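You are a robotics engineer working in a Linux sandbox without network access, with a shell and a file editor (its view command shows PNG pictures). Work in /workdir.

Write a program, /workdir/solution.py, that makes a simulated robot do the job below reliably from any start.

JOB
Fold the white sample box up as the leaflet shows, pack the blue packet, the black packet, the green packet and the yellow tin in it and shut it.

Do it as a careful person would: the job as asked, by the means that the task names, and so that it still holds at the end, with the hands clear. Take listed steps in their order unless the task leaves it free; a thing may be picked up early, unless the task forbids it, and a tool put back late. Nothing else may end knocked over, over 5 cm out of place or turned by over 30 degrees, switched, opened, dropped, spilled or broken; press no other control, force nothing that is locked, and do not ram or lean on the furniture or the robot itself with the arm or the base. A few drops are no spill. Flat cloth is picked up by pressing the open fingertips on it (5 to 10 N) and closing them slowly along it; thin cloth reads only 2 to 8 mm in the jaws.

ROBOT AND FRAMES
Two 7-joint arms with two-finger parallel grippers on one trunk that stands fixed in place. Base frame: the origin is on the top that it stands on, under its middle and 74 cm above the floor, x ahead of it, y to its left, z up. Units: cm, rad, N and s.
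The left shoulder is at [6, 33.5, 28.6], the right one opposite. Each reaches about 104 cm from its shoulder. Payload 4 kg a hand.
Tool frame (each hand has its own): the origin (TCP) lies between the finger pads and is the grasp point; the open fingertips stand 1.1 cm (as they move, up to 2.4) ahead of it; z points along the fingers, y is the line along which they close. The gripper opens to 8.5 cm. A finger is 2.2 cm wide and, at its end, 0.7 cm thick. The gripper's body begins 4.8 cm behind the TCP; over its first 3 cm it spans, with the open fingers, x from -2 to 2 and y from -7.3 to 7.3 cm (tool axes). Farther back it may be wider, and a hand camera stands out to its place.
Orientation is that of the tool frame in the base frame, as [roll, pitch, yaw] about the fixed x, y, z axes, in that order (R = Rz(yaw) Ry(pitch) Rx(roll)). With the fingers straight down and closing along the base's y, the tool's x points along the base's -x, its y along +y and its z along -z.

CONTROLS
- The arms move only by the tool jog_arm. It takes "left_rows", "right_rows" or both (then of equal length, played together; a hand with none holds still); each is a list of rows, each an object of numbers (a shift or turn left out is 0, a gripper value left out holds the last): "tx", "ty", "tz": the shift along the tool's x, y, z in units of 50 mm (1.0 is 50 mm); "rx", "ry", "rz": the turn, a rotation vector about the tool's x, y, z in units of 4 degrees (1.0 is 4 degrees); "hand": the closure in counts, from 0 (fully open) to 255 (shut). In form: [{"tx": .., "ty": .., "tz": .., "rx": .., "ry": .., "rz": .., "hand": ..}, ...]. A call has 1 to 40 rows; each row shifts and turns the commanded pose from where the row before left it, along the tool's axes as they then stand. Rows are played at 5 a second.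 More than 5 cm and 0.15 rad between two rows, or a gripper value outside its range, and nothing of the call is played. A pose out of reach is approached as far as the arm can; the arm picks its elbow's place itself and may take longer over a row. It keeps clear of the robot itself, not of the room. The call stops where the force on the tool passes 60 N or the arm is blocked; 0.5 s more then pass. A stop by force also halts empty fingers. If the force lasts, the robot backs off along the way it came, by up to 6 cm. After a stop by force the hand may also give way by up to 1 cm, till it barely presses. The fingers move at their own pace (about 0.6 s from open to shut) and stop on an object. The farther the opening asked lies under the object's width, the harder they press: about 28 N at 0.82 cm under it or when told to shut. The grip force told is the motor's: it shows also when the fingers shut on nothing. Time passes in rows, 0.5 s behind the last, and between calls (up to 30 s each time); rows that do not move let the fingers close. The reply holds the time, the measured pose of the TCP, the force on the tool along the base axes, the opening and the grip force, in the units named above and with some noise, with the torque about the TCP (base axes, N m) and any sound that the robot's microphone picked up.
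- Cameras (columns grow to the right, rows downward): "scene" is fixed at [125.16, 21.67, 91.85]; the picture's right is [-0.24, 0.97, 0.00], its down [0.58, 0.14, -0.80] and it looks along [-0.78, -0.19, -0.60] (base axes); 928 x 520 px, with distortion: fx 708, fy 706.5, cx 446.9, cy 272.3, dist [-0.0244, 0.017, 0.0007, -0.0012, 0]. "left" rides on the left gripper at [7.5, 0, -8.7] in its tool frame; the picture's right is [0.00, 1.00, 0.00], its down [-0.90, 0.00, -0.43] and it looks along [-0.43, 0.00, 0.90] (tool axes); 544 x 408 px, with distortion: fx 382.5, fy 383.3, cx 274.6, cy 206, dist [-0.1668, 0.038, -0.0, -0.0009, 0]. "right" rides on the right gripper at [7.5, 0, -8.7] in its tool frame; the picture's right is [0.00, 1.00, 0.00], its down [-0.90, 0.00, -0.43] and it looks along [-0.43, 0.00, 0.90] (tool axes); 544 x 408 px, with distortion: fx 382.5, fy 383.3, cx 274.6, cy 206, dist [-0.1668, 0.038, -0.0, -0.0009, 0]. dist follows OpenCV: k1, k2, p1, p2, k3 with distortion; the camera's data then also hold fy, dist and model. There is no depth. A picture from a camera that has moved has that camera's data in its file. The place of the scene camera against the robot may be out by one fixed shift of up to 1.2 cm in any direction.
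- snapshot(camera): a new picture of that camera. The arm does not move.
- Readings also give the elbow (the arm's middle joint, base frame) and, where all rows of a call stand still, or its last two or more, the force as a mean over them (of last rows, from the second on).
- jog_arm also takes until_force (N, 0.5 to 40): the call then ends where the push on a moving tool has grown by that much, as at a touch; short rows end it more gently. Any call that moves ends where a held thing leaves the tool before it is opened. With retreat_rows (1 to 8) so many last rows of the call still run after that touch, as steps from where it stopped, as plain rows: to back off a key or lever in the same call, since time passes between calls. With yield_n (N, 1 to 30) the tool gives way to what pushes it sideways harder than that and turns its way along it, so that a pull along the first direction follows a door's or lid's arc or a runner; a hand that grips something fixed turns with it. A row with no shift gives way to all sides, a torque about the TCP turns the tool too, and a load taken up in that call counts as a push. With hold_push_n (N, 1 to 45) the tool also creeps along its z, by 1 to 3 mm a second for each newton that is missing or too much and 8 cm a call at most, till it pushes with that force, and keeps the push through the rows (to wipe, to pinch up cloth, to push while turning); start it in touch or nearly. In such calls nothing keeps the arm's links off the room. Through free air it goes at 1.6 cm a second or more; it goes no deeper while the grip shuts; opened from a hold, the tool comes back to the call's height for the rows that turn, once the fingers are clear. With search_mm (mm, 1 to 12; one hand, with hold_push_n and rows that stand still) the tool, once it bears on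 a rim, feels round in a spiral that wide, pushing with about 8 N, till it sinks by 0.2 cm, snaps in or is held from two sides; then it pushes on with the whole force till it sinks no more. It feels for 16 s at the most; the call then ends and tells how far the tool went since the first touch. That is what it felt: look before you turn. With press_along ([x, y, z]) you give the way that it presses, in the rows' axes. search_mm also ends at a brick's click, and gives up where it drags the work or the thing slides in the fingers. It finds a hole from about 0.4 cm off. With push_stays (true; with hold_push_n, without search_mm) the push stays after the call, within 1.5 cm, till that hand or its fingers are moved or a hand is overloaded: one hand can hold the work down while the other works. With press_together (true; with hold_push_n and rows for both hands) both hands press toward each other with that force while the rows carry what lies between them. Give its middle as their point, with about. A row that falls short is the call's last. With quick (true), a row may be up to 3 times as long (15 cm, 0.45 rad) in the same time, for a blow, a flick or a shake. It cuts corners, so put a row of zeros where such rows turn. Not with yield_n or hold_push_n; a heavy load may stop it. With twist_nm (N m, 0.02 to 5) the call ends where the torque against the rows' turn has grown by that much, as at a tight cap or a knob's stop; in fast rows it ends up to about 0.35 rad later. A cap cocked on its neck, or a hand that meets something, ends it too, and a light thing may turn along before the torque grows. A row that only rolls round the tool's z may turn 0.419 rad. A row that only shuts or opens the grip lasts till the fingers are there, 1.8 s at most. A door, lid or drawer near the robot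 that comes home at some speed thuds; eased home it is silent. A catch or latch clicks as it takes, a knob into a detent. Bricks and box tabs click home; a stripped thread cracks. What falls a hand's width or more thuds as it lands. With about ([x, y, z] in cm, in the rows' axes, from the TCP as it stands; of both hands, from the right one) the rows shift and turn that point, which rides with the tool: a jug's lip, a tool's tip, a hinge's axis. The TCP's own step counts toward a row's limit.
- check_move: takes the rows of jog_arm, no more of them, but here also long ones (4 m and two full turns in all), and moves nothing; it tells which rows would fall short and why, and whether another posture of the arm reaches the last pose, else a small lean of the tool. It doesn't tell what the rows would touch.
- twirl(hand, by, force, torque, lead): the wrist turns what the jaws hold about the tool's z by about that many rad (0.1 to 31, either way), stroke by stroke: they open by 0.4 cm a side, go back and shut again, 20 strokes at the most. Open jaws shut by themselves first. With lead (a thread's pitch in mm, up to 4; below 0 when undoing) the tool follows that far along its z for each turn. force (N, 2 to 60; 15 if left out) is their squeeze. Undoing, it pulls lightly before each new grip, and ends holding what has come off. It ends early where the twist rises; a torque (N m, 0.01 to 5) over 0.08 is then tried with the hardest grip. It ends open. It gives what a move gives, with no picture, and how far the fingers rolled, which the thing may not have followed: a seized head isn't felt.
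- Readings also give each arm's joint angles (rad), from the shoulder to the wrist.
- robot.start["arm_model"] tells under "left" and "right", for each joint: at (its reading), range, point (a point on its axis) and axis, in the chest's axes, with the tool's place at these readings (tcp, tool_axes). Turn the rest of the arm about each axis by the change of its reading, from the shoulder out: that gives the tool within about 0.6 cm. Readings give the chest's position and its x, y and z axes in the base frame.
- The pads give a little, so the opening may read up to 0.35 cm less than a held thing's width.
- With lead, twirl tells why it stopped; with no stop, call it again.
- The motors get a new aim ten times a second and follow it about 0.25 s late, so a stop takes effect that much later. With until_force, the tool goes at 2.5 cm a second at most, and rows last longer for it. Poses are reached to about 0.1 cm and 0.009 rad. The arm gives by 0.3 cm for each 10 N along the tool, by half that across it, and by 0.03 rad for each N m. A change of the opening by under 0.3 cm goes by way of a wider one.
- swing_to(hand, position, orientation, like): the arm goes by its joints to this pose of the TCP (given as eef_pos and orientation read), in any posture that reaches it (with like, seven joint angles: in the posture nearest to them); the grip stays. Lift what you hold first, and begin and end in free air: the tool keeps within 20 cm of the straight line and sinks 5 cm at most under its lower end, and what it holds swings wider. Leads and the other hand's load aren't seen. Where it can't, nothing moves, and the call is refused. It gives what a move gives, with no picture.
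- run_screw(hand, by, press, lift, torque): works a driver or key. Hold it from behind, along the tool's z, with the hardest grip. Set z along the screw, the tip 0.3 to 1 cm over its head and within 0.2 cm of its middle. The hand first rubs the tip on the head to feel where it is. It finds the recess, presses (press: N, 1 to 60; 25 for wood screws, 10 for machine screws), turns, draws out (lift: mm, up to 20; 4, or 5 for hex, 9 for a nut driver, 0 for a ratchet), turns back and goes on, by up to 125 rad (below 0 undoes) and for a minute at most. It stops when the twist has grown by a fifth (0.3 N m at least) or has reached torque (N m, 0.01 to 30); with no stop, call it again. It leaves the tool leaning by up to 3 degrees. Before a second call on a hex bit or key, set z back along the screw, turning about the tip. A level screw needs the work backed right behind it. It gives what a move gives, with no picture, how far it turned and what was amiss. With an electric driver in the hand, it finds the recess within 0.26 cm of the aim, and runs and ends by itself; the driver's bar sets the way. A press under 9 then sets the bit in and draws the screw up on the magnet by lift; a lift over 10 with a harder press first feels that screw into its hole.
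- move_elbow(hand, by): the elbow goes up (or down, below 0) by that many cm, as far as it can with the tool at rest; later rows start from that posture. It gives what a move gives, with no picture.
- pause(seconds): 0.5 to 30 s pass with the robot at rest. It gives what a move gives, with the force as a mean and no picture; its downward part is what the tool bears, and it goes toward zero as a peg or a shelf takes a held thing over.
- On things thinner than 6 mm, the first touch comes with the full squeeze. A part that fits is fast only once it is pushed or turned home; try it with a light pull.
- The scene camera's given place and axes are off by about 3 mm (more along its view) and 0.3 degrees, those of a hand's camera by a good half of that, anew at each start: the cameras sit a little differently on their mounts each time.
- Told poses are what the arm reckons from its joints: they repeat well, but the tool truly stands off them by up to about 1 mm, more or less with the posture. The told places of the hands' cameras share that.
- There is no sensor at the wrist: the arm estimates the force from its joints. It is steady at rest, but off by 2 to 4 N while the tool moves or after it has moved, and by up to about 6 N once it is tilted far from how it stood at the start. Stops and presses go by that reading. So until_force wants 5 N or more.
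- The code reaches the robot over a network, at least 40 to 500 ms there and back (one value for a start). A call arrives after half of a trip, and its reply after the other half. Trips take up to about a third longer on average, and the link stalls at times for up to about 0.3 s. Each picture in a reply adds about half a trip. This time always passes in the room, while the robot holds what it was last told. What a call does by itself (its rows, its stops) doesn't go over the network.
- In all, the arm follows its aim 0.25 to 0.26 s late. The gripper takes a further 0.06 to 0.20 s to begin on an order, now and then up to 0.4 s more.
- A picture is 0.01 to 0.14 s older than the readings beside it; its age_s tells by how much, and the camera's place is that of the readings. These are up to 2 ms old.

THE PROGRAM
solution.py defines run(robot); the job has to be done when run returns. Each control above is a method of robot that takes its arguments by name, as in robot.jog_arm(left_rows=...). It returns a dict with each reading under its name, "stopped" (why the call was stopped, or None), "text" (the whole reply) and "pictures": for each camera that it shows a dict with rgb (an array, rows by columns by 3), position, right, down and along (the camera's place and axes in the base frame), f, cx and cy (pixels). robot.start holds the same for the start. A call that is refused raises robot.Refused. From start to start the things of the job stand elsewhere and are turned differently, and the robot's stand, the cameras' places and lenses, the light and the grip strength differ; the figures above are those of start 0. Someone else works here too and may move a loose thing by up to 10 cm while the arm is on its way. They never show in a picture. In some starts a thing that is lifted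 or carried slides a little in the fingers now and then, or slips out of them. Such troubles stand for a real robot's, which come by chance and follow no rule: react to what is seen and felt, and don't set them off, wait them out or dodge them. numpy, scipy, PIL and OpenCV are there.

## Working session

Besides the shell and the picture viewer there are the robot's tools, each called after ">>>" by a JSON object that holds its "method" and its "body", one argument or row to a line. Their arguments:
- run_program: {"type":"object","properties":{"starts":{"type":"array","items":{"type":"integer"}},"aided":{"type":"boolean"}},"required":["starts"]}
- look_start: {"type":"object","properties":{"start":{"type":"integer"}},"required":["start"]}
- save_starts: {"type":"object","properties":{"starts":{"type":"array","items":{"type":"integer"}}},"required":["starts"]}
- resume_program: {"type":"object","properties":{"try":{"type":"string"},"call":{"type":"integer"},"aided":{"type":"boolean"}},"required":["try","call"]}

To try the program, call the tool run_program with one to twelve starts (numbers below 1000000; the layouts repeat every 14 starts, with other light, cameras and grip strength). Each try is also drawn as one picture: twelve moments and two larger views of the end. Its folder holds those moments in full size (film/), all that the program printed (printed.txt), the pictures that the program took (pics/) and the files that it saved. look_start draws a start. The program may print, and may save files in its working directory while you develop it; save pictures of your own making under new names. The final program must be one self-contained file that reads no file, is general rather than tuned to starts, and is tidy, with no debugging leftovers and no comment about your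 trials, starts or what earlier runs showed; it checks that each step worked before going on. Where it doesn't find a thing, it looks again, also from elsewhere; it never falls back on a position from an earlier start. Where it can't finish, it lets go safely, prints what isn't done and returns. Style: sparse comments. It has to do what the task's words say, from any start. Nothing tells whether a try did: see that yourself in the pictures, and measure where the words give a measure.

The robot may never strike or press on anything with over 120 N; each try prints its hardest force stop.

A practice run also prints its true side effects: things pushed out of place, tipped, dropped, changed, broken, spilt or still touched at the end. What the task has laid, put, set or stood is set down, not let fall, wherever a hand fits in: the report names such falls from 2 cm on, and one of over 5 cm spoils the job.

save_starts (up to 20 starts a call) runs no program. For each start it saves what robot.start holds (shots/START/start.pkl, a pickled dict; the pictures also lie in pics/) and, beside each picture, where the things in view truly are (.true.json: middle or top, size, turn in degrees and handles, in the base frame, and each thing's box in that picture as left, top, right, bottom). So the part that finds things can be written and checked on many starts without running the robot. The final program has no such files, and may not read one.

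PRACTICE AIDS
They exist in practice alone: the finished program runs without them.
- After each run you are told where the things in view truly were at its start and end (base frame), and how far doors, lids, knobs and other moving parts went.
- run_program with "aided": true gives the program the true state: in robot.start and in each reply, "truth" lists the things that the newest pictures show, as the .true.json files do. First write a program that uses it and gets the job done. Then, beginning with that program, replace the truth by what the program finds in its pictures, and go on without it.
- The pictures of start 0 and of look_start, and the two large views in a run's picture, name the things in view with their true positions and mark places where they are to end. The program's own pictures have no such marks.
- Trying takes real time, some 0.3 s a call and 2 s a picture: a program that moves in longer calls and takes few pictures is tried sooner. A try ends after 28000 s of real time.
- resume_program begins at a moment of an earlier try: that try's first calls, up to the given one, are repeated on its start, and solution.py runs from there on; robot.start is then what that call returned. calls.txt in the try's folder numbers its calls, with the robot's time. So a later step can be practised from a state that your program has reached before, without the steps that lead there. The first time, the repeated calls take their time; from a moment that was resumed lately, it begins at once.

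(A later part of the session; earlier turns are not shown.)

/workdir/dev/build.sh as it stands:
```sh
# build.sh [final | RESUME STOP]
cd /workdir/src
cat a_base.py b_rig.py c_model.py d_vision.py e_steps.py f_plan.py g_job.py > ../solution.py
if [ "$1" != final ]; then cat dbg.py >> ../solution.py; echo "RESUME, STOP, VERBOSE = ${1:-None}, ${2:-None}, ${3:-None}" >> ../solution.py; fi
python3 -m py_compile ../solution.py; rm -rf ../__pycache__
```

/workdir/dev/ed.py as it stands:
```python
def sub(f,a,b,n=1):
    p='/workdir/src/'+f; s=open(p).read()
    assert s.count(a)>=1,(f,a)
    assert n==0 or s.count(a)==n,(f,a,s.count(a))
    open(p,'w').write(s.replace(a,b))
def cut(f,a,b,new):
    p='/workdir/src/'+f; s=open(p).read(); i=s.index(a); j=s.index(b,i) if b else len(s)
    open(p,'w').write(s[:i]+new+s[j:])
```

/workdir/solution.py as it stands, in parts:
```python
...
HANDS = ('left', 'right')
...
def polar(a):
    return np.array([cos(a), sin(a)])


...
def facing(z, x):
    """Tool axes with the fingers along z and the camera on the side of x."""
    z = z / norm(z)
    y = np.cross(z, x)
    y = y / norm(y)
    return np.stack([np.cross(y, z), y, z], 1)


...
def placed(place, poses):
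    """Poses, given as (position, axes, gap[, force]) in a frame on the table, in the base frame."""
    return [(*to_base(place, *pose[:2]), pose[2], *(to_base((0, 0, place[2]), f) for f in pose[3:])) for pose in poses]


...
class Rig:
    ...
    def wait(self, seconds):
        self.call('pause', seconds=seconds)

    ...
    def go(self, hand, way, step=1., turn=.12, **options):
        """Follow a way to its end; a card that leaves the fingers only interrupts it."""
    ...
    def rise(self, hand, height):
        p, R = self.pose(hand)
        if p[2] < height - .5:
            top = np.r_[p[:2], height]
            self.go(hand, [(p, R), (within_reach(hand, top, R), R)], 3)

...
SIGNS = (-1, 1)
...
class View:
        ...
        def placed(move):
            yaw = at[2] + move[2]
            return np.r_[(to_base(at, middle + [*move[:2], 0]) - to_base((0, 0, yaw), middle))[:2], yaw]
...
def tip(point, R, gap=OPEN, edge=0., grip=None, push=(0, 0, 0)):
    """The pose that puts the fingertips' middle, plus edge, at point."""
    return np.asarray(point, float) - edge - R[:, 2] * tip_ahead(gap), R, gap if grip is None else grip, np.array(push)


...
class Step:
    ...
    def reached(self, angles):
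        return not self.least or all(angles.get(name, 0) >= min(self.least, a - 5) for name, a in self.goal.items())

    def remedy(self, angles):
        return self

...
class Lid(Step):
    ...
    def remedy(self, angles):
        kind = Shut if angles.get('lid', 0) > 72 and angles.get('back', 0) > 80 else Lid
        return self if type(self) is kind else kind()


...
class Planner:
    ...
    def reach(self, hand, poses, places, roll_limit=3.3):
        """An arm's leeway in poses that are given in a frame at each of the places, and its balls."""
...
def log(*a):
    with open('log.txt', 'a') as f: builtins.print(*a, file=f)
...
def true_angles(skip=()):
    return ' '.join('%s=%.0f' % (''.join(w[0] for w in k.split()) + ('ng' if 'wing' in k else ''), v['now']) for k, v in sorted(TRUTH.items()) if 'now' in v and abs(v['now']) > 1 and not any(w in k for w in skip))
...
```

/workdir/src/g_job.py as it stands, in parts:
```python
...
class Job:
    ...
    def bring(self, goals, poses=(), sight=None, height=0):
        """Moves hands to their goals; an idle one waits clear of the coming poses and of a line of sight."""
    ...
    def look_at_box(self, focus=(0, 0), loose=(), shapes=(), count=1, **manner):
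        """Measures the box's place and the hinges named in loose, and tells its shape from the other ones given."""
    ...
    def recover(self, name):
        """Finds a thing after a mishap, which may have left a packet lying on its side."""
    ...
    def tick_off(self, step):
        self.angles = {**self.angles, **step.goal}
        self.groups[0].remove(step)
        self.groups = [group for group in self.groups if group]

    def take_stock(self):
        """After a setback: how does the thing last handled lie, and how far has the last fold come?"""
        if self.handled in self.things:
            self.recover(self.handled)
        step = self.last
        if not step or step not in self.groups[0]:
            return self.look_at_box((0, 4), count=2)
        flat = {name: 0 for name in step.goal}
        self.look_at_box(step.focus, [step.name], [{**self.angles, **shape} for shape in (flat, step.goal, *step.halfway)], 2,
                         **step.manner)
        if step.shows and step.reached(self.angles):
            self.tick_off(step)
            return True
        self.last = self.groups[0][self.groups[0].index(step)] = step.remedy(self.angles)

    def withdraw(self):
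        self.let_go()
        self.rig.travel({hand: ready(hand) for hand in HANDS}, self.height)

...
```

View /workdir/dev/v.png

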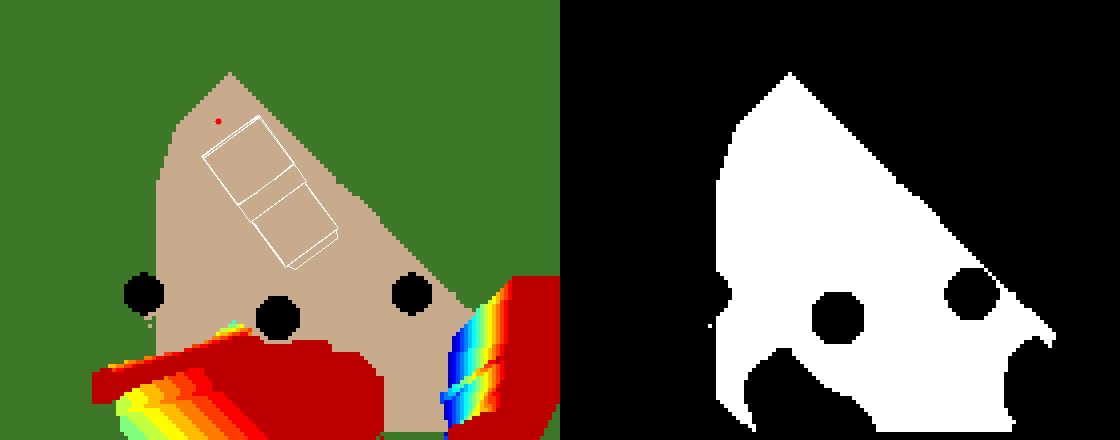

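```bash
cd /workdir/src; python3 - <<'E'
exec(open('../dev/ed.py').read())
cut('g_job.py','    def take_stock(self):','    def withdraw(self):','''    def take_stock(self):
        """After a setback: how does the thing last handled lie, and how far has the last fold come?"""
        step = self.last
        if step not in self.groups[0]:
            self.look_at_box((0, 4), count=2)
        else:
            shapes = [{**self.angles, **shape} for shape in ({name: 0 for name in step.goal}, step.goal, *step.halfway)]
            self.look_at_box(step.focus, [step.name], shapes, 2, **step.manner)
        if self.handled in self.things:
            self.recover(self.handled)
        if step in self.groups[0]:
            if step.shows and step.reached(self.angles):
                self.tick_off(step)
                return True
            self.last = self.groups[0][self.groups[0].index(step)] = step.remedy(self.angles)

''')
E
cat > ../dev/exp_ear.py <<'E'
_adv2 = Job.advance
DONE = []
def adv2(j):
    key = int(abs(j.rig.robot.start['left_eef_pos'][0]) * 100 + abs(j.rig.robot.start['right_eef_pos'][1]) * 100)
    if not DONE and len(j.packed) == (4 if key % 3 else 2):
        s = SIGNS[key // 3 % 2]; best = []
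        for hand, turn in itertools.product(HANDS, (0, 90, 180, 270)):
            R = facing(-Z, np.r_[polar(turn), 0])
            way = [tip((s * x, y, z), R, 0) for x, y, z in ((4.8, 5.2, 9), (4.8, 5.2, 3), (5.2, 8, 3), (6.6, 10.3, 3), (5.2, 8, 3), (4.8, 6, 3), (4.8, 6, 9))]
            best.append((j.planner.reach(hand, way, j.place[None])[0][0], hand, way))
        m, hand, way = max(best, key=lambda b: b[0])
        if m > .7:
            DONE.append(1); way = placed(j.place, way)
            j.bring({hand: way[0]}, way); j.rig.go(hand, way[1:4], .6); j.rig.wait(1); j.rig.go(hand, way[4:], 1); j.rig.rise(hand, 12)
            j.look_at_box(); log('## pushed ear', s, true_angles(('front', 'side', 'wing')))
    return _adv2(j)
Job.advance = adv2
E
cd /workdir; sh dev/build.sh; cat dev/exp_ear.py >> solution.py; python3 -m py_compile solution.py
```

```text
(no output)
```

>>> {"method": "run_program", "body": {
  "starts": [224,225,226,228,232,234],
  "aided": true
}}

```text
start 224: the program ran to its end; ended at 1403 s after 498 calls; force stops 0; side effects: none; picture: runs/082_start224/film.png
truly, at the start (base frame, cm): white sample box middle [17.6, -13.6, 0.2], turned 115.0 degrees; blue packet middle [28.2, 15.9, 1.0], turned -103.0 degrees; white sample box inside top [17.4, -13.7, 0.3], turned 115.0 degrees; black packet middle [39.5, 23.5, 0.9], turned 2.0 degrees; green packet middle [36.0, 2.6, 1.0], turned 130.0 degrees; yellow tin middle [47.4, 7.4, 0.9], turned -61.0 degrees; white sample box left front ear middle [31.6, -19.5, 0.2], turned to -0.0 degrees (shut 90.0, open 0.0); white sample box inner wall middle [32.1, -6.9, 0.2], turned to -0.0 degrees (shut 90.0, open 0.0); white sample box wall top middle [29.5, -8.1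, 0.2], turned to -0.0 degrees (shut 90.0, open 0.0); white sample box front wall middle [26.9, -9.3, 0.2], turned to -0.0 degrees (shut 90.0, open 0.0); white sample box left side middle [22.3, -23.8, 0.2], turned to 0.0 degrees (shut 90.0, open 0.0)
truly, at the end (base frame, cm): white sample box middle [45.5, 9.6, 0.2], turned 169.0 degrees; white sample box wall top middle [47.0, 16.8, 5.4], turned to 74.3 degrees (shut 90.0, open 0.0); white sample box front wall middle [47.0, 17.1, 2.7], turned to 89.7 degrees (shut 90.0, open 0.0); white sample box inner wall middle [46.9, 16.5, 2.9], turned to 104.6 degrees (shut 90.0, open 0.0); white sample box lid flap middle [46.8, 16.1, 2.9], turned to 89.4 degrees (shut 90.0, open 0.0); white sample box left front ear middle [52.6, 15.7, 2.7], turned to 89.6 degrees (shut 90.0, open 0.0)
truly, parts that move: white sample box left front ear turns from 90 (shut) to 0 (open) degrees: -0 at the start, -27.9 to 154.3 on the way, 89.6 at the end; white sample box inner wall turns from 90 (shut) to 0 (open) degrees: -0 at the start, -0 to 122.5 on the way, 104.6 at the end; white sample box wall top turns from 90 (shut) to 0 (open) degrees: -0 at the start, -1.5 to 78.1 on the way, 74.3 at the end; white sample box front wall turns from 90 (shut) to 0 (open) degrees: -0 at the start, -0.1 to 91 on the way, 89.7 at the end; white sample box left side turns from 90 (shut) to 0 (open) degrees: 0 at the start, 0 to 146.5 on the way, 89.3 at the end; white sample box right front ear turns from 90 (shut) to 0 (open) degrees: -0 at the start, -27.9 to 157.2 on the way, 89.6 at the end; white sample box left back ear turns from 90 (shut) to 0 (open) degrees: 0 at the start, -27.9 to 151.5 on the way, 89.6 at the end; white sample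 box right side turns from 90 (shut) to 0 (open) degrees: -0 at the start, -0 to 146.8 on the way, 89.3 at the end

start 225: the program ran to its end; ended at 2200 s after 789 calls; force stops 1, the hardest at 66 N; side effects: none; picture: runs/082_start225/film.png
truly, at the start (base frame, cm): white sample box middle [17.0, -4.1, 0.2], turned -160.0 degrees; blue packet middle [24.3, 20.4, 1.0], turned 63.0 degrees; white sample box inside top [17.1, -4.2, 0.3], turned -160.0 degrees; black packet middle [17.2, 39.5, 0.9], turned 168.0 degrees; green packet middle [8.2, 20.2, 1.0], turned -164.0 degrees; yellow tin middle [17.1, 29.1, 0.9], turned 103.0 degrees; white sample box left side middle [27.5, -0.2, 0.2], turned to -0.0 degrees (shut 90.0, open 0.0); white sample box left back ear middle [31.1, -9.7, 0.2], turned to 0.0 degrees (shut 90.0, open 0.0); white sample box left front ear middle [23.9, 9.4, 0.2], turned to -0.0 degrees (shut 90.0, open 0.0); white sample box left lid wing middle [33.6, -19.5, 0.2], turned to -0.0 degrees (shut 90.0, open 0.0); white sample box back wall middle [20.6, -13.7, 0.2], turned to -0.0 degrees (shut 90.0, open 0.0); white sample box front wall middle [13.5, 5.5, 0.2], turned to -0.0 degrees (shut 90.0, open 0.0); white sample box wall top middle [12.4, 8.2, 0.2], turned to -0.0 degrees (shut 90.0, open 0.0); white sample box lid middle [24.0, -22.7, 0.2], turned to -0.0 degrees (shut 90.0, open 0.0); white sample box inner wall middle [11.4, 10.9, 0.2], turned to -0.0 degrees (shut 90.0, open 0.0); white sample box right side middle [6.5, -8.0, 0.2], turned to -0.0 degrees (shut 90.0, open 0.0)
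truly, at the end (base frame, cm): white sample box right lid wing middle [29.5, 37.2, 3.2], turned to 95.3 degrees (shut 90.0, open 0.0); white sample box right side middle [30.2, 37.2, 2.7], turned to 89.3 degrees (shut 90.0, open 0.0); white sample box lid middle [21.6, 36.1, 5.2], turned to 90.7 degrees (shut 90.0, open 0.0); white sample box right back ear middle [26.1, 43.9, 2.7], turned to 89.6 degrees (shut 90.0, open 0.0); white sample box wall top middle [22.9, 28.4, 5.3], turned to 80.3 degrees (shut 90.0, open 0.0); white sample box back wall middle [20.3, 43.2, 2.7], turned to 90.0 degrees (shut 90.0, open 0.0); white sample box lid flap middle [22.8, 29.1, 3.0], turned to 89.6 degrees (shut 90.0, open 0.0); white sample box inner wall middle [22.8, 28.8, 2.9], turned to 98.8 degrees (shut 90.0, open 0.0); white sample box front wall middle [23.0, 28.1, 2.7], turned to 89.5 degrees (shut 90.0, open 0.0); white sample box left lid wing middle [13.7, 34.5, 3.2], turned to 95.6 degrees (shut 90.0, open 0.0); white sample box left side middle [13.1, 34.2, 2.7], turned to 89.3 degrees (shut 90.0, open 0.0)
truly, parts that move: white sample box left side turns from 90 (shut) to 0 (open) degrees: -0 at the start, -0 to 147 on the way, 89.3 at the end; white sample box left back ear turns from 90 (shut) to 0 (open) degrees: 0 at the start, -28.4 to 155.2 on the way, 89.6 at the end; white sample box left front ear turns from 90 (shut) to 0 (open) degrees: -0 at the start, -28.5 to 156.5 on the way, 89.6 at the end; white sample box left lid wing turns from 90 (shut) to 0 (open) degrees: -0 at the start, -0 to 170 on the way, 95.6 at the end; white sample box back wall turns from 90 (shut) to 0 (open) degrees: -0 at the start, -1.1 to 90.5 on the way, 90 at the end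; white sample box front wall turns from 90 (shut) to 0 (open) degrees: -0 at the start, -0.1 to 91 on the way, 89.5 at the end; white sample box wall top turns from 90 (shut) to 0 (open) degrees: -0 at the start, -2.5 to 85.4 on the way, 80.3 at the end; white sample box lid turns from 90 (shut) to 0 (open) degrees: -0 at the start, -0.3 to 90.7 on the way, 90.7 at the end

start 226: the program ran to its end; ended at 1178 s after 435 calls; force stops 0; side effects: none; picture: runs/082_start226/film.png
truly, at the start (base frame, cm): white sample box middle [53.2, 14.3, 0.2], turned -175.0 degrees; blue packet middle [46.5, 48.9, 1.0], turned 28.0 degrees; white sample box inside top [53.2, 14.1, 0.3], turned -175.0 degrees; black packet middle [48.5, 38.6, 0.9], turned 121.0 degrees; green packet middle [58.2, 46.3, 1.0], turned 162.0 degrees; yellow tin middle [58.8, 56.2, 0.9], turned -67.0 degrees; white sample box right side middle [42.0, 13.4, 0.2], turned to -0.0 degrees (shut 90.0, open 0.0); white sample box right back ear middle [42.9, 3.2, 0.2], turned to 0.0 degrees (shut 90.0, open 0.0); white sample box back wall middle [54.0, 4.1, 0.2], turned to -0.0 degrees (shut 90.0, open 0.0); white sample box right front ear middle [41.2, 23.6, 0.2], turned to -0.0 degrees (shut 90.0, open 0.0); white sample box right lid wing middle [44.7, -6.7, 0.2], turned to 0.0 degrees (shut 90.0, open 0.0); white sample box front wall middle [52.3, 24.5, 0.2], turned to -0.0 degrees (shut 90.0, open 0.0); white sample box lid middle [54.8, -5.6, 0.2], turned to -0.0 degrees (shut 90.0, open 0.0); white sample box wall top middle [52.1, 27.4, 0.2], turned to -0.0 degrees (shut 90.0, open 0.0); white sample box left side middle [64.4, 15.2, 0.2], turned to -0.0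 degrees (shut 90.0, open 0.0); white sample box left back ear middle [65.2, 5.1, 0.2], turned to 0.0 degrees (shut 90.0, open 0.0)
truly, at the end (base frame, cm): white sample box middle [52.6, -3.1, 0.2], turned -175.0 degrees; black nozzle holder middle [37.0, -43.0, 2.6], turned -90.0 degrees; red suction cup middle [43.0, -34.0, 0.9], turned -90.0 degrees; green seal ring middle [49.0, -43.0, 1.5], turned -90.0 degrees; seal rest middle [49.0, -43.0, 0.8], turned 90.0 degrees; grey end plate middle [41.0, -64.0, 1.8], turned 90.0 degrees
truly, parts that move: white sample box right side turns from 90 (shut) to 0 (open) degrees: -0 at the start, -0 to 146.9 on the way, 89.2 at the end; white sample box right back ear turns from 90 (shut) to 0 (open) degrees: 0 at the start, -27.9 to 155.7 on the way, 89.6 at the end; white sample box back wall turns from 90 (shut) to 0 (open) degrees: -0 at the start, -0.2 to 90.5 on the way, 89.6 at the end; white sample box right front ear turns from 90 (shut) to 0 (open) degrees: -0 at the start, -27.9 to 151.3 on the way, 89.6 at the end; white sample box right lid wing turns from 90 (shut) to 0 (open) degrees: 0 at the start, 0 to 165.9 on the way, 93.4 at the end; white sample box front wall turns from 90 (shut) to 0 (open) degrees: -0 at the start, -0.4 to 90.8 on the way, 89.5 at the end; white sample box lid turns from 90 (shut) to 0 (open) degrees: -0 at the start, -0.3 to 90.5 on the way, 90.5 at the end; white sample box wall top turns from 90 (shut) to 0 (open) degrees: -0 at the start, -0 to 86.4 on the way, 81.9 at the end

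start 228: the program ran to its end; ended at 1739 s after 606 calls; force stops 0; side effects: none; picture: runs/082_start228/film.png
truly, at the start (base frame, cm): white sample box middle [23.4, -28.4, 0.2], turned 43.0 degrees; blue packet middle [43.9, -49.1, 1.0], turned -65.0 degrees; white sample box inside top [23.3, -28.2, 0.3], turned 43.0 degrees; black packet middle [36.5, -51.3, 0.9], turned -43.0 degrees; green packet middle [45.0, -19.1, 1.0], turned 74.0 degrees; yellow tin middle [25.6, -57.4, 0.9], turned 0.0 degrees; white sample box right front ear middle [38.6, -28.1, 0.2], turned to -0.0 degrees (shut 90.0, open 0.0); white sample box inner wall middle [34.4, -40.0, 0.2], turned to -0.0 degrees (shut 90.0, open 0.0); white sample box wall top middle [32.4, -37.9, 0.2], turned to -0.0 degrees (shut 90.0, open 0.0); white sample box front wall middle [30.4, -35.8, 0.2], turned to -0.0 degrees (shut 90.0, open 0.0); white sample box right side middle [31.6, -20.7, 0.2], turned to -0.0 degrees (shut 90.0, open 0.0); leaflet middle [27.0, 8.3, 13.3], turned -55.0 degrees; white sample box left front ear middle [22.3, -43.5, 0.2], turned to -0.0 degrees (shut 90.0, open 0.0); white sample box right back ear middle [24.5, -13.3, 0.2], turned to 0.0 degrees (shut 90.0, open 0.0); white sample box left side middle [15.3, -36.1, 0.2], turned to 0.0 degrees (shut 90.0, open 0.0); white sample box back wall middle [16.4, -20.9, 0.2], turned to -0.0 degrees (shut 90.0, open 0.0)
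truly, at the end (base frame, cm): white sample box middle [33.6, -30.0, 0.2], turned -135.0 degrees; blue packet middle [34.4, -26.4, 1.3], turned 135.0 degrees; white sample box inside top [33.8, -30.1, 0.3], turned -135.0 degrees; black packet middle [33.6, -34.7, 1.2], turned 135.0 degrees; green packet middle [29.2, -30.0, 1.3], turned 135.0 degrees; yellow tin middle [38.4, -31.4, 1.2], turned -46.0 degrees; white sample box lid middle [34.0, -30.4, 5.2], turned to 90.5 degrees (shut 90.0, open 0.0); white sample box back wall middle [39.1, -35.4, 2.7], turned to 89.7 degrees (shut 90.0, open 0.0); white sample box right back ear middle [34.7, -39.3, 2.7], turned to 89.6 degrees (shut 90.0, open 0.0); white sample box left back ear middle [42.9, -31.1, 2.7], turned to 89.6 degrees (shut 90.0, open 0.0); white sample box right lid wing middle [28.1, -35.9, 3.3], turned to 93.4 degrees (shut 90.0, open 0.0); white sample box right side middle [27.5, -36.2, 2.7], turned to 89.2 degrees (shut 90.0, open 0.0); white sample box wall top middle [28.4, -24.8, 5.3], turned to 80.9 degrees (shut 90.0, open 0.0); white sample box left lid wing middle [39.5, -24.5, 3.3], turned to 94.4 degrees (shut 90.0, open 0.0); white sample box left side middle [39.7, -23.9, 2.7], turned to 89.2 degrees (shut 90.0, open 0.0); white sample box lid flap middle [28.9, -25.4, 3.1], turned to 89.6 degrees (shut 90.0, open 0.0)
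truly, parts that move: white sample box right front ear turns from 90 (shut) to 0 (open) degrees: -0 at the start, -26.8 to 156.6 on the way, 89.6 at the end; white sample box inner wall turns from 90 (shut) to 0 (open) degrees: -0 at the start, -0 to 115.7 on the way, 98.2 at the end; white sample box wall top turns from 90 (shut) to 0 (open) degrees: -0 at the start, -0.9 to 84.8 on the way, 80.9 at the end; white sample box front wall turns from 90 (shut) to 0 (open) degrees: -0 at the start, -0.3 to 90.6 on the way, 89.5 at the end; white sample box right side turns from 90 (shut) to 0 (open) degrees: -0 at the start, -0 to 145.9 on the way, 89.2 at the end; white sample box left front ear turns from 90 (shut) to 0 (open) degrees: -0 at the start, -38.7 to 152.8 on the way, 89.6 at the end; white sample box right back ear turns from 90 (shut) to 0 (open) degrees: 0 at the start, -26.8 to 155.4 on the way, 89.6 at the end; white sample box left side turns from 90 (shut) to 0 (open) degrees: 0 at the start, 0 to 149.4 on the way, 89.2 at the end

start 232: the program ran to its end; ended at 1685 s after 518 calls; force stops 0; side effects: none; picture: runs/082_start232/film.png
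truly, at the start (base frame, cm): white sample box middle [23.9, 0.4, 0.2], turned 161.0 degrees; blue packet middle [46.9, 22.1, 1.0], turned -132.0 degrees; white sample box inside top [23.8, 0.2, 0.3], turned 161.0 degrees; black packet middle [39.3, 15.0, 0.9], turned 98.0 degrees; green packet middle [23.9, 27.3, 1.0], turned -176.0 degrees; yellow tin middle [41.2, 29.8, 0.9], turned 13.0 degrees; white sample box left front ear middle [37.8, 6.4, 0.2], turned to -0.0 degrees (shut 90.0, open 0.0); white sample box left side middle [34.5, -3.3, 0.2], turned to 0.0 degrees (shut 90.0, open 0.0); white sample box front wall middle [27.2, 10.1, 0.2], turned to -0.0 degrees (shut 90.0, open 0.0); white sample box wall top middle [28.1, 12.8, 0.2], turned to -0.0 degrees (shut 90.0, open 0.0); white sample box left back ear middle [31.1, -12.9, 0.2], turned to 0.0 degrees (shut 90.0, open 0.0); white sample box inner wall middle [29.1, 15.5, 0.2], turned to -0.0 degrees (shut 90.0, open 0.0); white sample box back wall middle [20.5, -9.3, 0.2], turned to -0.0 degrees (shut 90.0, open 0.0); white sample box right front ear middle [16.6, 13.7, 0.2], turned to -0.0 degrees (shut 90.0, open 0.0); white sample box right side middle [13.3, 4.1, 0.2], turned to -0.0 degrees (shut 90.0, open 0.0); white sample box left lid wing middle [26.9, -22.0, 0.2], turned to 0.0 degrees (shut 90.0, open 0.0)
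truly, at the end (base frame, cm): white sample box middle [37.1, 12.9, 0.2], turned -57.0 degrees; white sample box left back ear middle [40.1, 21.8, 2.7], turned to 89.6 degrees (shut 90.0, open 0.0); white sample box left lid wing middle [33.0, 19.7, 3.2], turned to 96.5 degrees (shut 90.0, open 0.0); white sample box left side middle [32.4, 20.1, 2.7], turned to 89.3 degrees (shut 90.0, open 0.0); white sample box back wall middle [43.5, 17.1, 2.7], turned to 89.5 degrees (shut 90.0, open 0.0); white sample box lid middle [37.6, 13.2, 5.2], turned to 91.2 degrees (shut 90.0, open 0.0)
truly, parts that move: white sample box left front ear turns from 90 (shut) to 0 (open) degrees: -0 at the start, -27.9 to 151.6 on the way, 89.6 at the end; white sample box left side turns from 90 (shut) to 0 (open) degrees: 0 at the start, 0 to 146.7 on the way, 89.3 at the end; white sample box front wall turns from 90 (shut) to 0 (open) degrees: -0 at the start, -0.3 to 90.6 on the way, 89.4 at the end; white sample box wall top turns from 90 (shut) to 0 (open) degrees: -0 at the start, -1 to 91.5 on the way, 87.4 at the end; white sample box left back ear turns from 90 (shut) to 0 (open) degrees: 0 at the start, -27.9 to 153.7 on the way, 89.6 at the end; white sample box inner wall turns from 90 (shut) to 0 (open) degrees: -0 at the start, -0 to 111.1 on the way, 91.8 at the end; white sample box back wall turns from 90 (shut) to 0 (open) degrees: -0 at the start, -0.5 to 90.5 on the way, 89.5 at the end; white sample box right front ear turns from 90 (shut) to 0 (open) degrees: -0 at the start, -27.9 to 157.4 on the way, 89.6 at the end

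start 234: the program ran to its end; ended at 1498 s after 555 calls; force stops 0; side effects: none; picture: runs/082_start234/film.png
truly, at the start (base frame, cm): white sample box middle [12.2, -15.3, 0.2], turned 145.0 degrees; blue packet middle [39.7, 2.4, 1.0], turned 106.0 degrees; white sample box inside top [12.1, -15.4, 0.3], turned 145.0 degrees; black packet middle [4.0, 10.5, 0.9], turned -104.0 degrees; green packet middle [32.0, 9.2, 1.0], turned 93.0 degrees; yellow tin middle [26.0, 16.2, 0.9], turned 25.0 degrees; white sample box left front ear middle [27.2, -13.4, 0.2], turned to -0.0 degrees (shut 90.0, open 0.0); white sample box left side middle [21.3, -21.8, 0.2], turned to 0.0 degrees (shut 90.0, open 0.0); white sample box inner wall middle [21.4, -2.2, 0.2], turned to -0.0 degrees (shut 90.0, open 0.0); white sample box wall top middle [19.7, -4.6, 0.2], turned to -0.0 degrees (shut 90.0, open 0.0); white sample box front wall middle [18.1, -6.9, 0.2], turned to -0.0 degrees (shut 90.0, open 0.0); white sample box left back ear middle [15.4, -30.1, 0.2], turned to 0.0 degrees (shut 90.0, open 0.0)
truly, at the end (base frame, cm): white sample box left back ear middle [36.3, 20.3, 2.7], turned to 89.6 degrees (shut 90.0, open 0.0); white sample box left lid wing middle [29.2, 18.1, 3.2], turned to 93.9 degrees (shut 90.0, open 0.0); white sample box left side middle [28.6, 18.5, 2.7], turned to 89.3 degrees (shut 90.0, open 0.0); white sample box back wall middle [39.9, 15.7, 2.7], turned to 89.5 degrees (shut 90.0, open 0.0); white sample box lid middle [34.0, 11.6, 5.2], turned to 91.3 degrees (shut 90.0, open 0.0)
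truly, parts that move: white sample box left front ear turns from 90 (shut) to 0 (open) degrees: -0 at the start, -27.9 to 151.1 on the way, 89.6 at the end; white sample box left side turns from 90 (shut) to 0 (open) degrees: 0 at the start, 0 to 146.7 on the way, 89.3 at the end; white sample box inner wall turns from 90 (shut) to 0 (open) degrees: -0 at the start, -0 to 121.3 on the way, 101.3 at the end; white sample box wall top turns from 90 (shut) to 0 (open) degrees: -0 at the start, -0.8 to 82.3 on the way, 77.7 at the end; white sample box front wall turns from 90 (shut) to 0 (open) degrees: -0 at the start, -0.1 to 90.8 on the way, 89.6 at the end; white sample box left back ear turns from 90 (shut) to 0 (open) degrees: 0 at the start, -27.9 to 154.5 on the way, 89.6 at the end; white sample box back wall turns from 90 (shut) to 0 (open) degrees: -0 at the start, -0.4 to 90.5 on the way, 89.5 at the end; white sample box right side turns from 90 (shut) to 0 (open) degrees: -0 at the start, -0 to 147.4 on the way, 89.3 at the end
```

```bash
cd /workdir; for d in runs/082*/; do echo "== $d"; grep -v "^   found\|hover False" $d/log.txt | awk '/pushed ear/{p=1} p || /^##|60 N/' | cut -c1-170 | head -48; done
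```

```text
== runs/082_start224/
## pushed ear 1 iw=101 lbe=84 lf=62 rbe=65 wt=78
## review [np.int64(80), np.int64(64)] [('ear', 1, 1), 'blue packet', 'black packet', 'green packet', 'yellow tin', 'back', 'lid']
[352 1030s 990r] FOLD e++ right 0 0
[352 1030s 990r] PARK black packet right db1.5 [ 34.  10. 218.] -> [30. 24.  0.] err [-0.2   0.17]
[357 1047s 1000r] FOLD e++ right 0 0
[357 1047s 1000r] PARK black packet left db1.5 [34. 10. 38.] -> [ 12. -20.   0.] err [-0.25 -0.05]
[366 1074s 1018r] FOLD e++ right 0 0
[366 1074s 1018r] PARK blue packet right db0.0 [ 43.   9. 218.] -> [30. 24.  0.] err [-0.04  0.36]
[375 1098s 1034r] FOLD e++ right 0 0
   look at [ 39.5   9.4 127.3] err [ 0.26 -0.09] -0.7 m0.99 n1 e++=85 | fw=90 iw=101 llwng=97 lf=62 rlwng=94 wt=78
[393 1144s 1067r] PACK blue packet right db0.0 [30. 24.  0.] -> [ 43.   8. 397.] err [0.3 0. ]
[404 1169s 1083r] PACK black packet left db0.0 [ 12. -20.   0.] -> [ 35.  10. 398.] err [-0.4 -0.1]
[415 1194s 1099r] PACK green packet right db0.0 [18. 22.  0.] -> [ 40.  14. 398.] err [0.2 0. ]
[426 1221s 1117r] PACK yellow tin right db0.0 [12. 14.  0.] -> [ 38.   5. 398.] err [0.1 0.1]
[438 1246s 1141r] SLIDE left [-9.  0.  5.] 0.0 to [ 45.4   9.4 167.9] 5
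[447 1274s 1160r] FOLD back right 0 0
   look at [ 45.3   9.7 168.3] err [ 0.19 -0.28] 0.3 m0.99 n1 back=19 | bw=24 fw=90 iw=101 llwng=97 lf=57 rlwng=94 wt=76
[463 1311s 1201r] FOLD lid right 0 0
   look at [ 45.5   9.6 169. ] err [-0.02  0.03] 0.1 m0.98 n2 lid=89 | bw=90 fw=90 iw=105 llwng=97 l=91 lf=89 rlwng=94 wt=74
## The box is folded, packed and shut.
END 1276r bw=90 fw=90 iw=105 lbe=90 lfe=90 llwng=97 ls=89 l=91 lf=89 rbe=90 rfe=90 rlwng=94 rs=89 wt=74
== runs/082_start225/
## Setback: the right hand stopped: stopped in row 9 (right hand): the force on the tool passed its limit at 66 N
## Setback: the inner wall does not fold down
## Setback: the inner wall does not fold down
## Setback: the inner wall does not fold down
## pushed ear -1 iw=94 lbe=44 lf=63 rbe=83 wt=85
## review [np.int64(42), np.int64(82)] [('ear', -1, 1), 'green packet', 'blue packet', 'black packet', 'yellow tin', 'back', 'lid']
[531 1515s 1323r] PARK yellow tin right db2.0 [ 11. -11. 140.] -> [ 24. -34.  30.] err [0.04 0.02]
     >> 537 jog_arm stopped in row 14 (right hand): the force on the tool changed by as much as was asked
## Setback: the right hand met something on its way down
   recovered yellow tin [ 10.6 -11.3   0. ] [10.7, -11.0, 1.2]
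[550 1557s 1352r] PARK black packet left db0.0 [ 15. -16.  48.] -> [ 24. -34.   0.] err [ 0.54 -0.3 ]
[560 1587s 1373r] PARK blue packet left db2.5 [  7. -16.  49.] -> [ 24. -46.  60.] err [ 0.17 -0.16]
     >> 565 jog_arm stopped in row 14 (left hand): the force on the tool changed by as much as was asked
## Setback: the left hand met something on its way down
   recovered blue packet [  6.4 -15.6 229.5] [6.5, -15.5, 1.3]
[578 1629s 1400r] PARK green packet left db0.5 [ 10. -20.  47.] -> [ 20.  22. 300.] err [ 0.12 -0.24]
     >> 586 jog_arm stopped in row 14 (left hand): the force on the tool changed by as much as was asked
[588 1662s 1422r] PARK yellow tin right db0.5 [ 11. -11.   0.] -> [ 22. -44. 210.] err [ 0.05 -0.45]
     >> 597 jog_arm stopped in row 14 (right hand): the force on the tool changed by as much as was asked
[599 1692s 1444r] PARK blue packet right db2.5 [  6. -16. 230.] -> [22. 34. 60.] err [ 0.15 -0.3 ]
[611 1728s 1469r] SLIDE left [9. 1. 5.] 0.5 to [  22.1   -4.4 -150.2] 12
[622 1768s 1496r] FOLD e-+ left 1 1
   look at [  18.7   -2.2 -141. ] err [0.1  0.06] -0.0 m0.98 n1 e-+=63 | fw=90 iw=94 llwng=96 lf=63 rlwng=96 wt=85
## Setback: the fold stands at only 63 degrees
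   look at [  18.5   -2.2 -141.4] err [ 0.25 -0.06] -0.4 m0.98 n2 e-+=62 | fw=90 iw=94 llwng=96 lf=63 rlwng=95 wt=85
[650 1842s 1545r] SLIDE right [-9.  0.  5.] 0.0 to [  22.5   -2.2 -151.4] 3
[659 1871s 1562r] FOLD e-+ left 1 2
   look at [  22.    -2.2 -150.8] err [ 0.1 -0.1] 0.2 m0.96 n1 e-+=86 | fw=90 iw=94 llwng=96 lf=63 rlwng=95 wt=85
[678 1918s 1592r] PACK green packet right db0.0 [ 20.  22. 120.] -> [ 18.  -1. -61.] err [-0.1  -0.05]
[691 1948s 1613r] PACK blue packet right db0.0 [22. 34. 60.] -> [ 24.   1. 120.] err [0.1 0.3]
[702 1973s 1631r] PACK black packet left db0.0 [ 24. -34.   0.] -> [ 21.  -7. -60.] err [-0.6  0.1]
[714 2007s 1653r] PACK yellow tin right db0.5 [ 22. -44. 210.] -> [26. -5. 30.] err [-0.1  0.3]
[727 2039s 1674r] FOLD back right 0 0
   look at [  21.5   -2.2 -150. ] err [ 0.51 -0.26] 1.1 m0.98 n1 back=22 | bw=24 fw=90 iw=94 llwng=96 lf=58 rlwng=95 wt=82
[743 2077s 1716r] SLIDE left [9. 0. 5.] 0.0 to [21.5 35.8 10.1] 20
[753 2109s 1742r] FOLD lid left 0 1
   look at [21.2 35.5  9.9] err [-0.42 -0.1 ] -0.1 m0.99 n2 lid=88 | bw=90 fw=90 iw=99 llwng=96 l=91 lf=90 rlwng=95 wt=80
## The box is folded, packed and shut.
END 1814r bw=90 fw=90 iw=99 lbe=90 lfe=90 llwng=96 ls=89 l=91 lf=90 rbe=90 rfe=90 rlwng=95 rs=89 wt=80
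== runs/082_start226/
## pushed ear -1 iw=93 lbe=64 lf=65 rbe=86 wt=86
## review [np.int64(62), np.int64(86)] [('ear', -1, 1), 'blue packet', 'black packet', 'green packet', 'yellow tin', 'back', 'lid']
[300 836s 716r] FOLD e-+ right 0 0
[300 836s 716r] PARK black packet left db0.0 [ 50.  -7. 453.] -> [50. 18.  0.] err [-0.14 -0.51]
[310 863s 732r] FOLD e-+ right 0 0
[310 863s 732r] PARK blue packet left db1.5 [ 56.  -1. 274.] -> [38. 16.  0.] err [ 0.01 -0.2 ]
     >> 318 jog_arm stopped in row 15 (left hand): the force on the tool changed by as much as was asked
[320 886s 746r] FOLD e-+ right 0 0
   look at [  52.1   -2.9 -175.8] err [ 0.38 -0.12] 0.2 m0.98 n1 e-+=87 | fw=89 iw=93 llwng=96 lf=65 rlwng=94 wt=86
[337 928s 776r] PACK blue packet left db0.0 [38. 16.  0.] -> [ 55.  -1. 274.] err [-0.6  0. ]
[348 953s 793r] PACK black packet left db0.0 [50. 18.  0.] -> [ 49.  -7. 275.] err [-0.2  0. ]
     >> 355 jog_arm stopped in row 15 (left hand): the force on the tool changed by as much as was asked
[359 980s 813r] PACK green packet left db0.0 [ 58.  46. 164.] -> [ 49.  -0. 275.] err [-0.25 -0.1 ]
     >> 369 jog_arm stopped in row 14 (left hand): the force on the tool changed by as much as was asked
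[373 1020s 840r] PACK yellow tin left db0.0 [59. 56. 30.] -> [ 55.  -7. 275.] err [-0.15 -0.  ]
[384 1048s 861r] FOLD back right 0 0
   look at [  52.4   -3.1 -174.3] err [0.11 0.07] 0.7 m0.96 n1 back=21 | bw=23 fw=89 iw=93 llwng=96 lf=57 rlwng=94 wt=84
[400 1088s 895r] FOLD lid right 0 0
   look at [  52.4   -3.4 -172.9] err [0.33 0.3 ] 2.1 m0.98 n2 lid=90 | bw=90 fw=90 iw=97 llwng=96 l=90 lf=90 rlwng=93 wt=82
## The box is folded, packed and shut.
END 970r bw=90 fw=90 iw=97 lbe=90 lfe=90 llwng=96 ls=89 l=90 lf=90 rbe=90 rfe=90 rlwng=93 rs=89 wt=82
== runs/082_start228/
## Setback: the green packet is not between the fingers
## pushed ear 1 iw=94 lbe=85 lf=62 rbe=41 wt=85
## review [np.int64(84), np.int64(40)] [('ear', 1, 1), 'green packet', 'black packet', 'blue packet', 'yellow tin', 'back', 'lid']
[430 1237s 1067r] PARK yellow tin right db0.5 [ 38. -41.  76.] -> [ 12. -16. 240.] err [-0.17  0.02]
     >> 437 jog_arm stopped in row 14 (right hand): the force on the tool changed by as much as was asked
[439 1269s 1090r] PARK blue packet right db0.0 [ 36. -47.  76.] -> [14. -4.  0.] err [-0.02 -0.16]
     >> 447 jog_arm stopped in row 14 (right hand): the force on the tool changed by as much as was asked
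[449 1301s 1116r] PARK black packet right db1.5 [ 44. -44. 257.] -> [ 32. -58.   0.] err [-0.05  0.06]
[458 1331s 1141r] PARK green packet right db2.0 [ 42. -49.  74.] -> [ 20. -22. 210.] err [-0.08  0.16]
[468 1361s 1166r] SLIDE right [9. 0. 5.] 0.0 to [  39.6  -28.  -124.7] 12
[478 1392s 1188r] FOLD e++ right 0 0
   look at [  39.5  -27.9 -125.5] err [ 0.13 -0.16] -0.5 m0.99 n1 e++=100 | fw=90 iw=95 llwng=95 lf=62 rlwng=94 wt=85
[495 1442s 1221r] PACK green packet left db0.0 [ 20. -22. 210.] -> [ 35. -29. -35.] err [-1.1 -0.7]
[507 1476s 1242r] PACK black packet right db0.0 [ 32. -58.   0.] -> [ 41. -33. -35.] err [-0.1  0.1]
[518 1503s 1259r] PACK blue packet left db0.0 [14. -4.  0.] -> [ 40. -24. -35.] err [-0.1  0.1]
[529 1530s 1277r] PACK yellow tin left db0.5 [ 12. -16. 240.] -> [ 45. -28. -35.] err [-0.2 -0.3]
[541 1560s 1295r] FOLD back right 0 0
   look at [  39.4  -28.  -124.9] err [ 0.21 -0.34] 0.1 m0.99 n1 back=20 | bw=23 fw=90 iw=95 llwng=94 lf=57 rlwng=94 wt=83
[558 1604s 1335r] SLIDE right [-9.  0.  5.] 0.0 to [  33.4  -30.  -134.9] 4
[568 1630s 1350r] FOLD lid right 0 1
   look at [  33.8  -29.8 -134.9] err [-0.15 -0.04] 0.1 m0.99 n2 lid=89 | bw=90 fw=90 iw=98 llwng=94 l=90 lf=90 rlwng=93 wt=81
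## The box is folded, packed and shut.
END 1431r bw=90 fw=90 iw=98 lbe=90 lfe=90 llwng=94 ls=89 l=90 lf=90 rbe=90 rfe=90 rlwng=93 rs=89 wt=81
== runs/082_start232/
## Setback: the arms stopped on their way: stopped in row 13 (left hand): the held thing left the tool; the comma
## pushed ear 1 iw=88 lbe=86 lf=64 rbe=56 wt=91
## review [np.int64(80), np.int64(52)] [('ear', 1, 1), 'blue packet', 'black packet', 'green packet', 'yellow tin', 'back', 'lid']
[367 1238s 1165r] FOLD e++ left 1 1
[367 1238s 1165r] PARK black packet left db1.5 [ 42.  11. 393.] -> [22. -2.  0.] err [ 0.33 -0.19]
     >> 374 jog_arm stopped in row 15 (left hand): the force on the tool changed by as much as was asked
[376 1264s 1183r] FOLD e++ left 1 1
[376 1264s 1183r] PARK blue packet right db0.0 [ 34.  14. 393.] -> [14. 10.  0.] err [ 0.06 -0.14]
[385 1289s 1198r] FOLD e++ left 1 1
   look at [ 37.   12.7 -57.4] err [ 0.12 -0.01] -0.4 m0.97 n1 e++=103 | fw=89 iw=88 llwng=97 lf=64 rlwng=97 wt=91
[402 1337s 1228r] PACK blue packet right db0.0 [14. 10.  0.] -> [ 34.  14. 393.] err [-0.1 -0.1]
[413 1369s 1248r] PACK black packet left db0.0 [22. -2.  0.] -> [ 42.  12. 573.] err [-0.1  0. ]
[425 1408s 1273r] PACK green packet right db0.0 [24. 27.  3.] -> [ 36.   8. 572.] err [-0.2  0. ]
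[438 1451s 1299r] PACK yellow tin left db0.0 [ 28. -12.   0.] -> [ 39.  17. 393.] err [ 0.  -0.1]
## Setback: the yellow tin is not between the fingers
   recovered yellow tin [33.7 -4.4  0. ] [33.6, -4.5, 0.9]
[455 1492s 1322r] PACK yellow tin left db0.0 [34. -4.  0.] -> [ 39.  17. 393.] err [0.1  0.05]
[466 1524s 1340r] FOLD back left 0 0
   look at [ 37.1  13.  -56.9] err [-0.07  0.15] 0.1 m0.99 n1 back=21 | bw=23 fw=89 iw=88 llwng=96 lf=58 rlwng=97 wt=89
[483 1577s 1380r] FOLD lid left 0 0
   look at [ 36.9  13.1 -56.9] err [-0.29 -0.11] 0.1 m0.99 n2 lid=89 | bw=90 fw=89 iw=92 llwng=96 l=91 lf=89 rlwng=97 wt=87
## The box is folded, packed and shut.
END 1467r bw=90 fw=89 iw=92 lbe=90 lfe=90 llwng=96 ls=89 l=91 lf=89 rbe=90 rfe=90 rlwng=97 rs=89 wt=87
== runs/082_start234/
## pushed ear 1 iw=97 lbe=86 lf=64 rbe=44 wt=82
## review [np.int64(84), np.int64(42)] [('ear', 1, 1), 'green packet', 'blue packet', 'black packet', 'yellow tin', 'back', 'lid']
[388 1049s 901r] FOLD e++ right 1 0
[388 1049s 902r] PARK yellow tin right db0.0 [ 23.   1. 374.] -> [12. 16.  0.] err [0.17 0.31]
     >> 395 jog_arm stopped in row 14 (right hand): the force on the tool changed by as much as was asked
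[397 1072s 916r] FOLD e++ right 1 0
[397 1072s 916r] PARK black packet left db0.5 [ 24.  -6. 375.] -> [ 18. -22.   0.] err [0.11 0.22]
[408 1103s 933r] FOLD e++ right 1 0
[408 1103s 933r] PARK blue packet left db0.5 [ 16.  -0. 555.] -> [24. 18.  0.] err [-0.    0.32]
     >> 418 jog_arm stopped in row 14 (left hand): the force on the tool changed by as much as was asked
[420 1141s 957r] FOLD e++ right 1 0
[420 1141s 958r] PARK green packet left db0.0 [ 18.  -7. 373.] -> [34. 16.  0.] err [0.11 0.23]
[430 1169s 975r] FOLD e++ right 1 0
   look at [ 19.6  -3.2 -75.3] err [0.02 0.1 ] 0.7 m0.99 n1 e++=82 | fw=90 iw=97 llwng=94 lf=64 rlwng=96 wt=82
[446 1208s 1004r] PACK green packet left db0.0 [34. 16.  0.] -> [ 18.  -7. 375.] err [-0.3  0.1]
[457 1235s 1023r] PACK blue packet right db0.0 [24. 18.  0.] -> [ 17.  -0. 374.] err [0.4 0.1]
[469 1266s 1042r] PACK black packet left db0.0 [ 18. -22.   0.] -> [ 24.  -5. 284.] err [ 0.3 -0.1]
[480 1292s 1059r] PACK yellow tin left db0.5 [12. 16.  0.] -> [ 23.   2. 464.] err [-0.2  0.1]
     >> 487 jog_arm stopped in row 14 (left hand): the force on the tool changed by as much as was asked
[491 1322s 1078r] FOLD back left 1 0
   look at [ 19.5  -3.  -76. ] err [-0.27  0.03] -0.0 m0.99 n1 back=22 | bw=19 fw=90 iw=97 llwng=94 l=9 lf=54 rlwng=95 wt=80
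[508 1365s 1118r] SLIDE right [-9.  0.  5.] 0.0 to [ 33.5  11.  -56. ] 8
[519 1403s 1141r] FOLD lid left 0 0
   look at [ 33.4  11.3 -55.5] err [-0.07 -0.14] 0.5 m1.00 n2 lid=89 | bw=90 fw=90 iw=101 llwng=94 l=91 lf=89 rlwng=95 wt=78
## The box is folded, packed and shut.
END 1226r bw=90 fw=90 iw=101 lbe=90 lfe=90 llwng=94 ls=89 l=91 lf=89 rbe=90 rfe=90 rlwng=95 rs=89 wt=78
```

```bash
cd /workdir; grep -v "^   found\|hover False" runs/082_start225/log.txt | awk '/FOLD e/{p=1} /FOLD w/{p=0} p' | cut -c1-190 | tail -42; for d in runs/082*/; do grep "FOLD front" $d/log.txt | head -1; done; grep -h "heard" runs/082*/log.txt | head -12
```

```text
     >> 218 jog_arm stopped in row 9 (right hand): the force on the tool passed its limit at 66 N (the readings are from after the stop)
## Setback: the right hand stopped: stopped in row 9 (right hand): the force on the tool passed its limit at 66 N
   look at [ 26.1 -40.8  20.4] err [-0.14 -0.25] -0.6 m0.98 n2 front=36 | fw=51 iw=30 wt=6
[228 624s 608r] FOLD front right 0 4
## Setback: the inner wall does not fold down
   look at [ 24.9 -37.9  20. ] err [-0.02 -0.22] 0.0 m0.99 n2 front=49 | fw=52 iw=46 wt=6
[259 721s 698r] SLIDE right [9. 0. 5.] 0.0 to [ 26.9 -39.9  10. ] 2
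[269 754s 715r] FOLD front right 0 0
## Setback: the inner wall does not fold down
   look at [ 26.1 -37.1   9.8] err [-0.13 -0.2 ] -0.2 m0.99 n2 front=50 | fw=51 iw=48 wt=6
[301 852s 798r] SLIDE right [9. 0. 5.] 0.0 to [26.1 -9.1  9.8] 15
[312 892s 832r] PARK green packet right db1.0 [  8.  20. 194.] -> [ 24. -38. 120.] err [-0.1  0. ]
[322 923s 857r] SLIDE left [-9.  0.  5.] 0.0 to [ 21.6   3.1 129.4] 13
[331 955s 881r] FOLD front right 1 0
## Setback: the inner wall does not fold down
   look at [ 20.    1.8 129.4] err [ 0.09 -0.06] 0.4 m0.99 n2 front=50 | fw=52 iw=56 wt=6
[364 1044s 959r] SLIDE left [-9.  0.  5.] 0.0 to [22.  -4.2 59.4] 9
[374 1074s 978r] FOLD front left 0 0
     >> 393 jog_arm heard: click, click
   look at [21.9 -4.2 59.4] err [-0.02 -0.01] 0.4 m0.98 n1 front=90 | fw=90 iw=94 wt=85
[399 1144s 1046r] SLIDE right [9. 1. 5.] 0.5 to [  9.9 -16.2 -40.6] 11
[410 1186s 1073r] FOLD flap left 0 0
   settle 0.19 bears 0.92
   look at [ 10.3 -16.2 -40.4] err [-0.07  0.1 ] -0.4 m0.99 n1 flap=64 | fw=90 iw=94 lf=63 wt=85
[622 1768s 1496r] FOLD e-+ left 1 1
   look at [  18.7   -2.2 -141. ] err [0.1  0.06] -0.0 m0.98 n1 e-+=63 | fw=90 iw=94 llwng=96 lf=63 rlwng=96 wt=85
## Setback: the fold stands at only 63 degrees
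   look at [  18.5   -2.2 -141.4] err [ 0.25 -0.06] -0.4 m0.98 n2 e-+=62 | fw=90 iw=94 llwng=96 lf=63 rlwng=95 wt=85
[650 1842s 1545r] SLIDE right [-9.  0.  5.] 0.0 to [  22.5   -2.2 -151.4] 3
[659 1871s 1562r] FOLD e-+ left 1 2
   look at [  22.    -2.2 -150.8] err [ 0.1 -0.1] 0.2 m0.96 n1 e-+=86 | fw=90 iw=94 llwng=96 lf=63 rlwng=95 wt=85
[678 1918s 1592r] PACK green packet right db0.0 [ 20.  22. 120.] -> [ 18.  -1. -61.] err [-0.1  -0.05]
[691 1948s 1613r] PACK blue packet right db0.0 [22. 34. 60.] -> [ 24.   1. 120.] err [0.1 0.3]
[702 1973s 1631r] PACK black packet left db0.0 [ 24. -34.   0.] -> [ 21.  -7. -60.] err [-0.6  0.1]
[714 2007s 1653r] PACK yellow tin right db0.5 [ 22. -44. 210.] -> [26. -5. 30.] err [-0.1  0.3]
[727 2039s 1674r] FOLD back right 0 0
   look at [  21.5   -2.2 -150. ] err [ 0.51 -0.26] 1.1 m0.98 n1 back=22 | bw=24 fw=90 iw=94 llwng=96 lf=58 rlwng=95 wt=82
[743 2077s 1716r] SLIDE left [9. 0. 5.] 0.0 to [21.5 35.8 10.1] 20
[753 2109s 1742r] FOLD lid left 0 1
   look at [21.2 35.5  9.9] err [-0.42 -0.1 ] -0.1 m0.99 n2 lid=88 | bw=90 fw=90 iw=99 llwng=96 l=91 lf=90 rlwng=95 wt=80
## The box is folded, packed and shut.
END 1814r bw=90 fw=90 iw=99 lbe=90 lfe=90 llwng=96 ls=89 l=91 lf=90 rbe=90 rfe=90 rlwng=95 rs=89 wt=80
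[215 653s 705r] FOLD front left 1 4
[194 537s 527r] FOLD front right 0 4
[165 459s 434r] FOLD front left 0 0
[253 760s 710r] FOLD front right 1 2
[223 817s 834r] FOLD front right 0 0
[204 558s 517r] FOLD front right 1 2
     >> 253 jog_arm heard: click, click
     >> 393 jog_arm heard: click, click
     >> 188 jog_arm heard: click, click
     >> 279 jog_arm heard: click, click
     >> 246 jog_arm heard: click, click
     >> 323 jog_arm heard: thud | stopped in row 13 (left hand): the held thing left the tool
     >> 232 jog_arm heard: click, click
```

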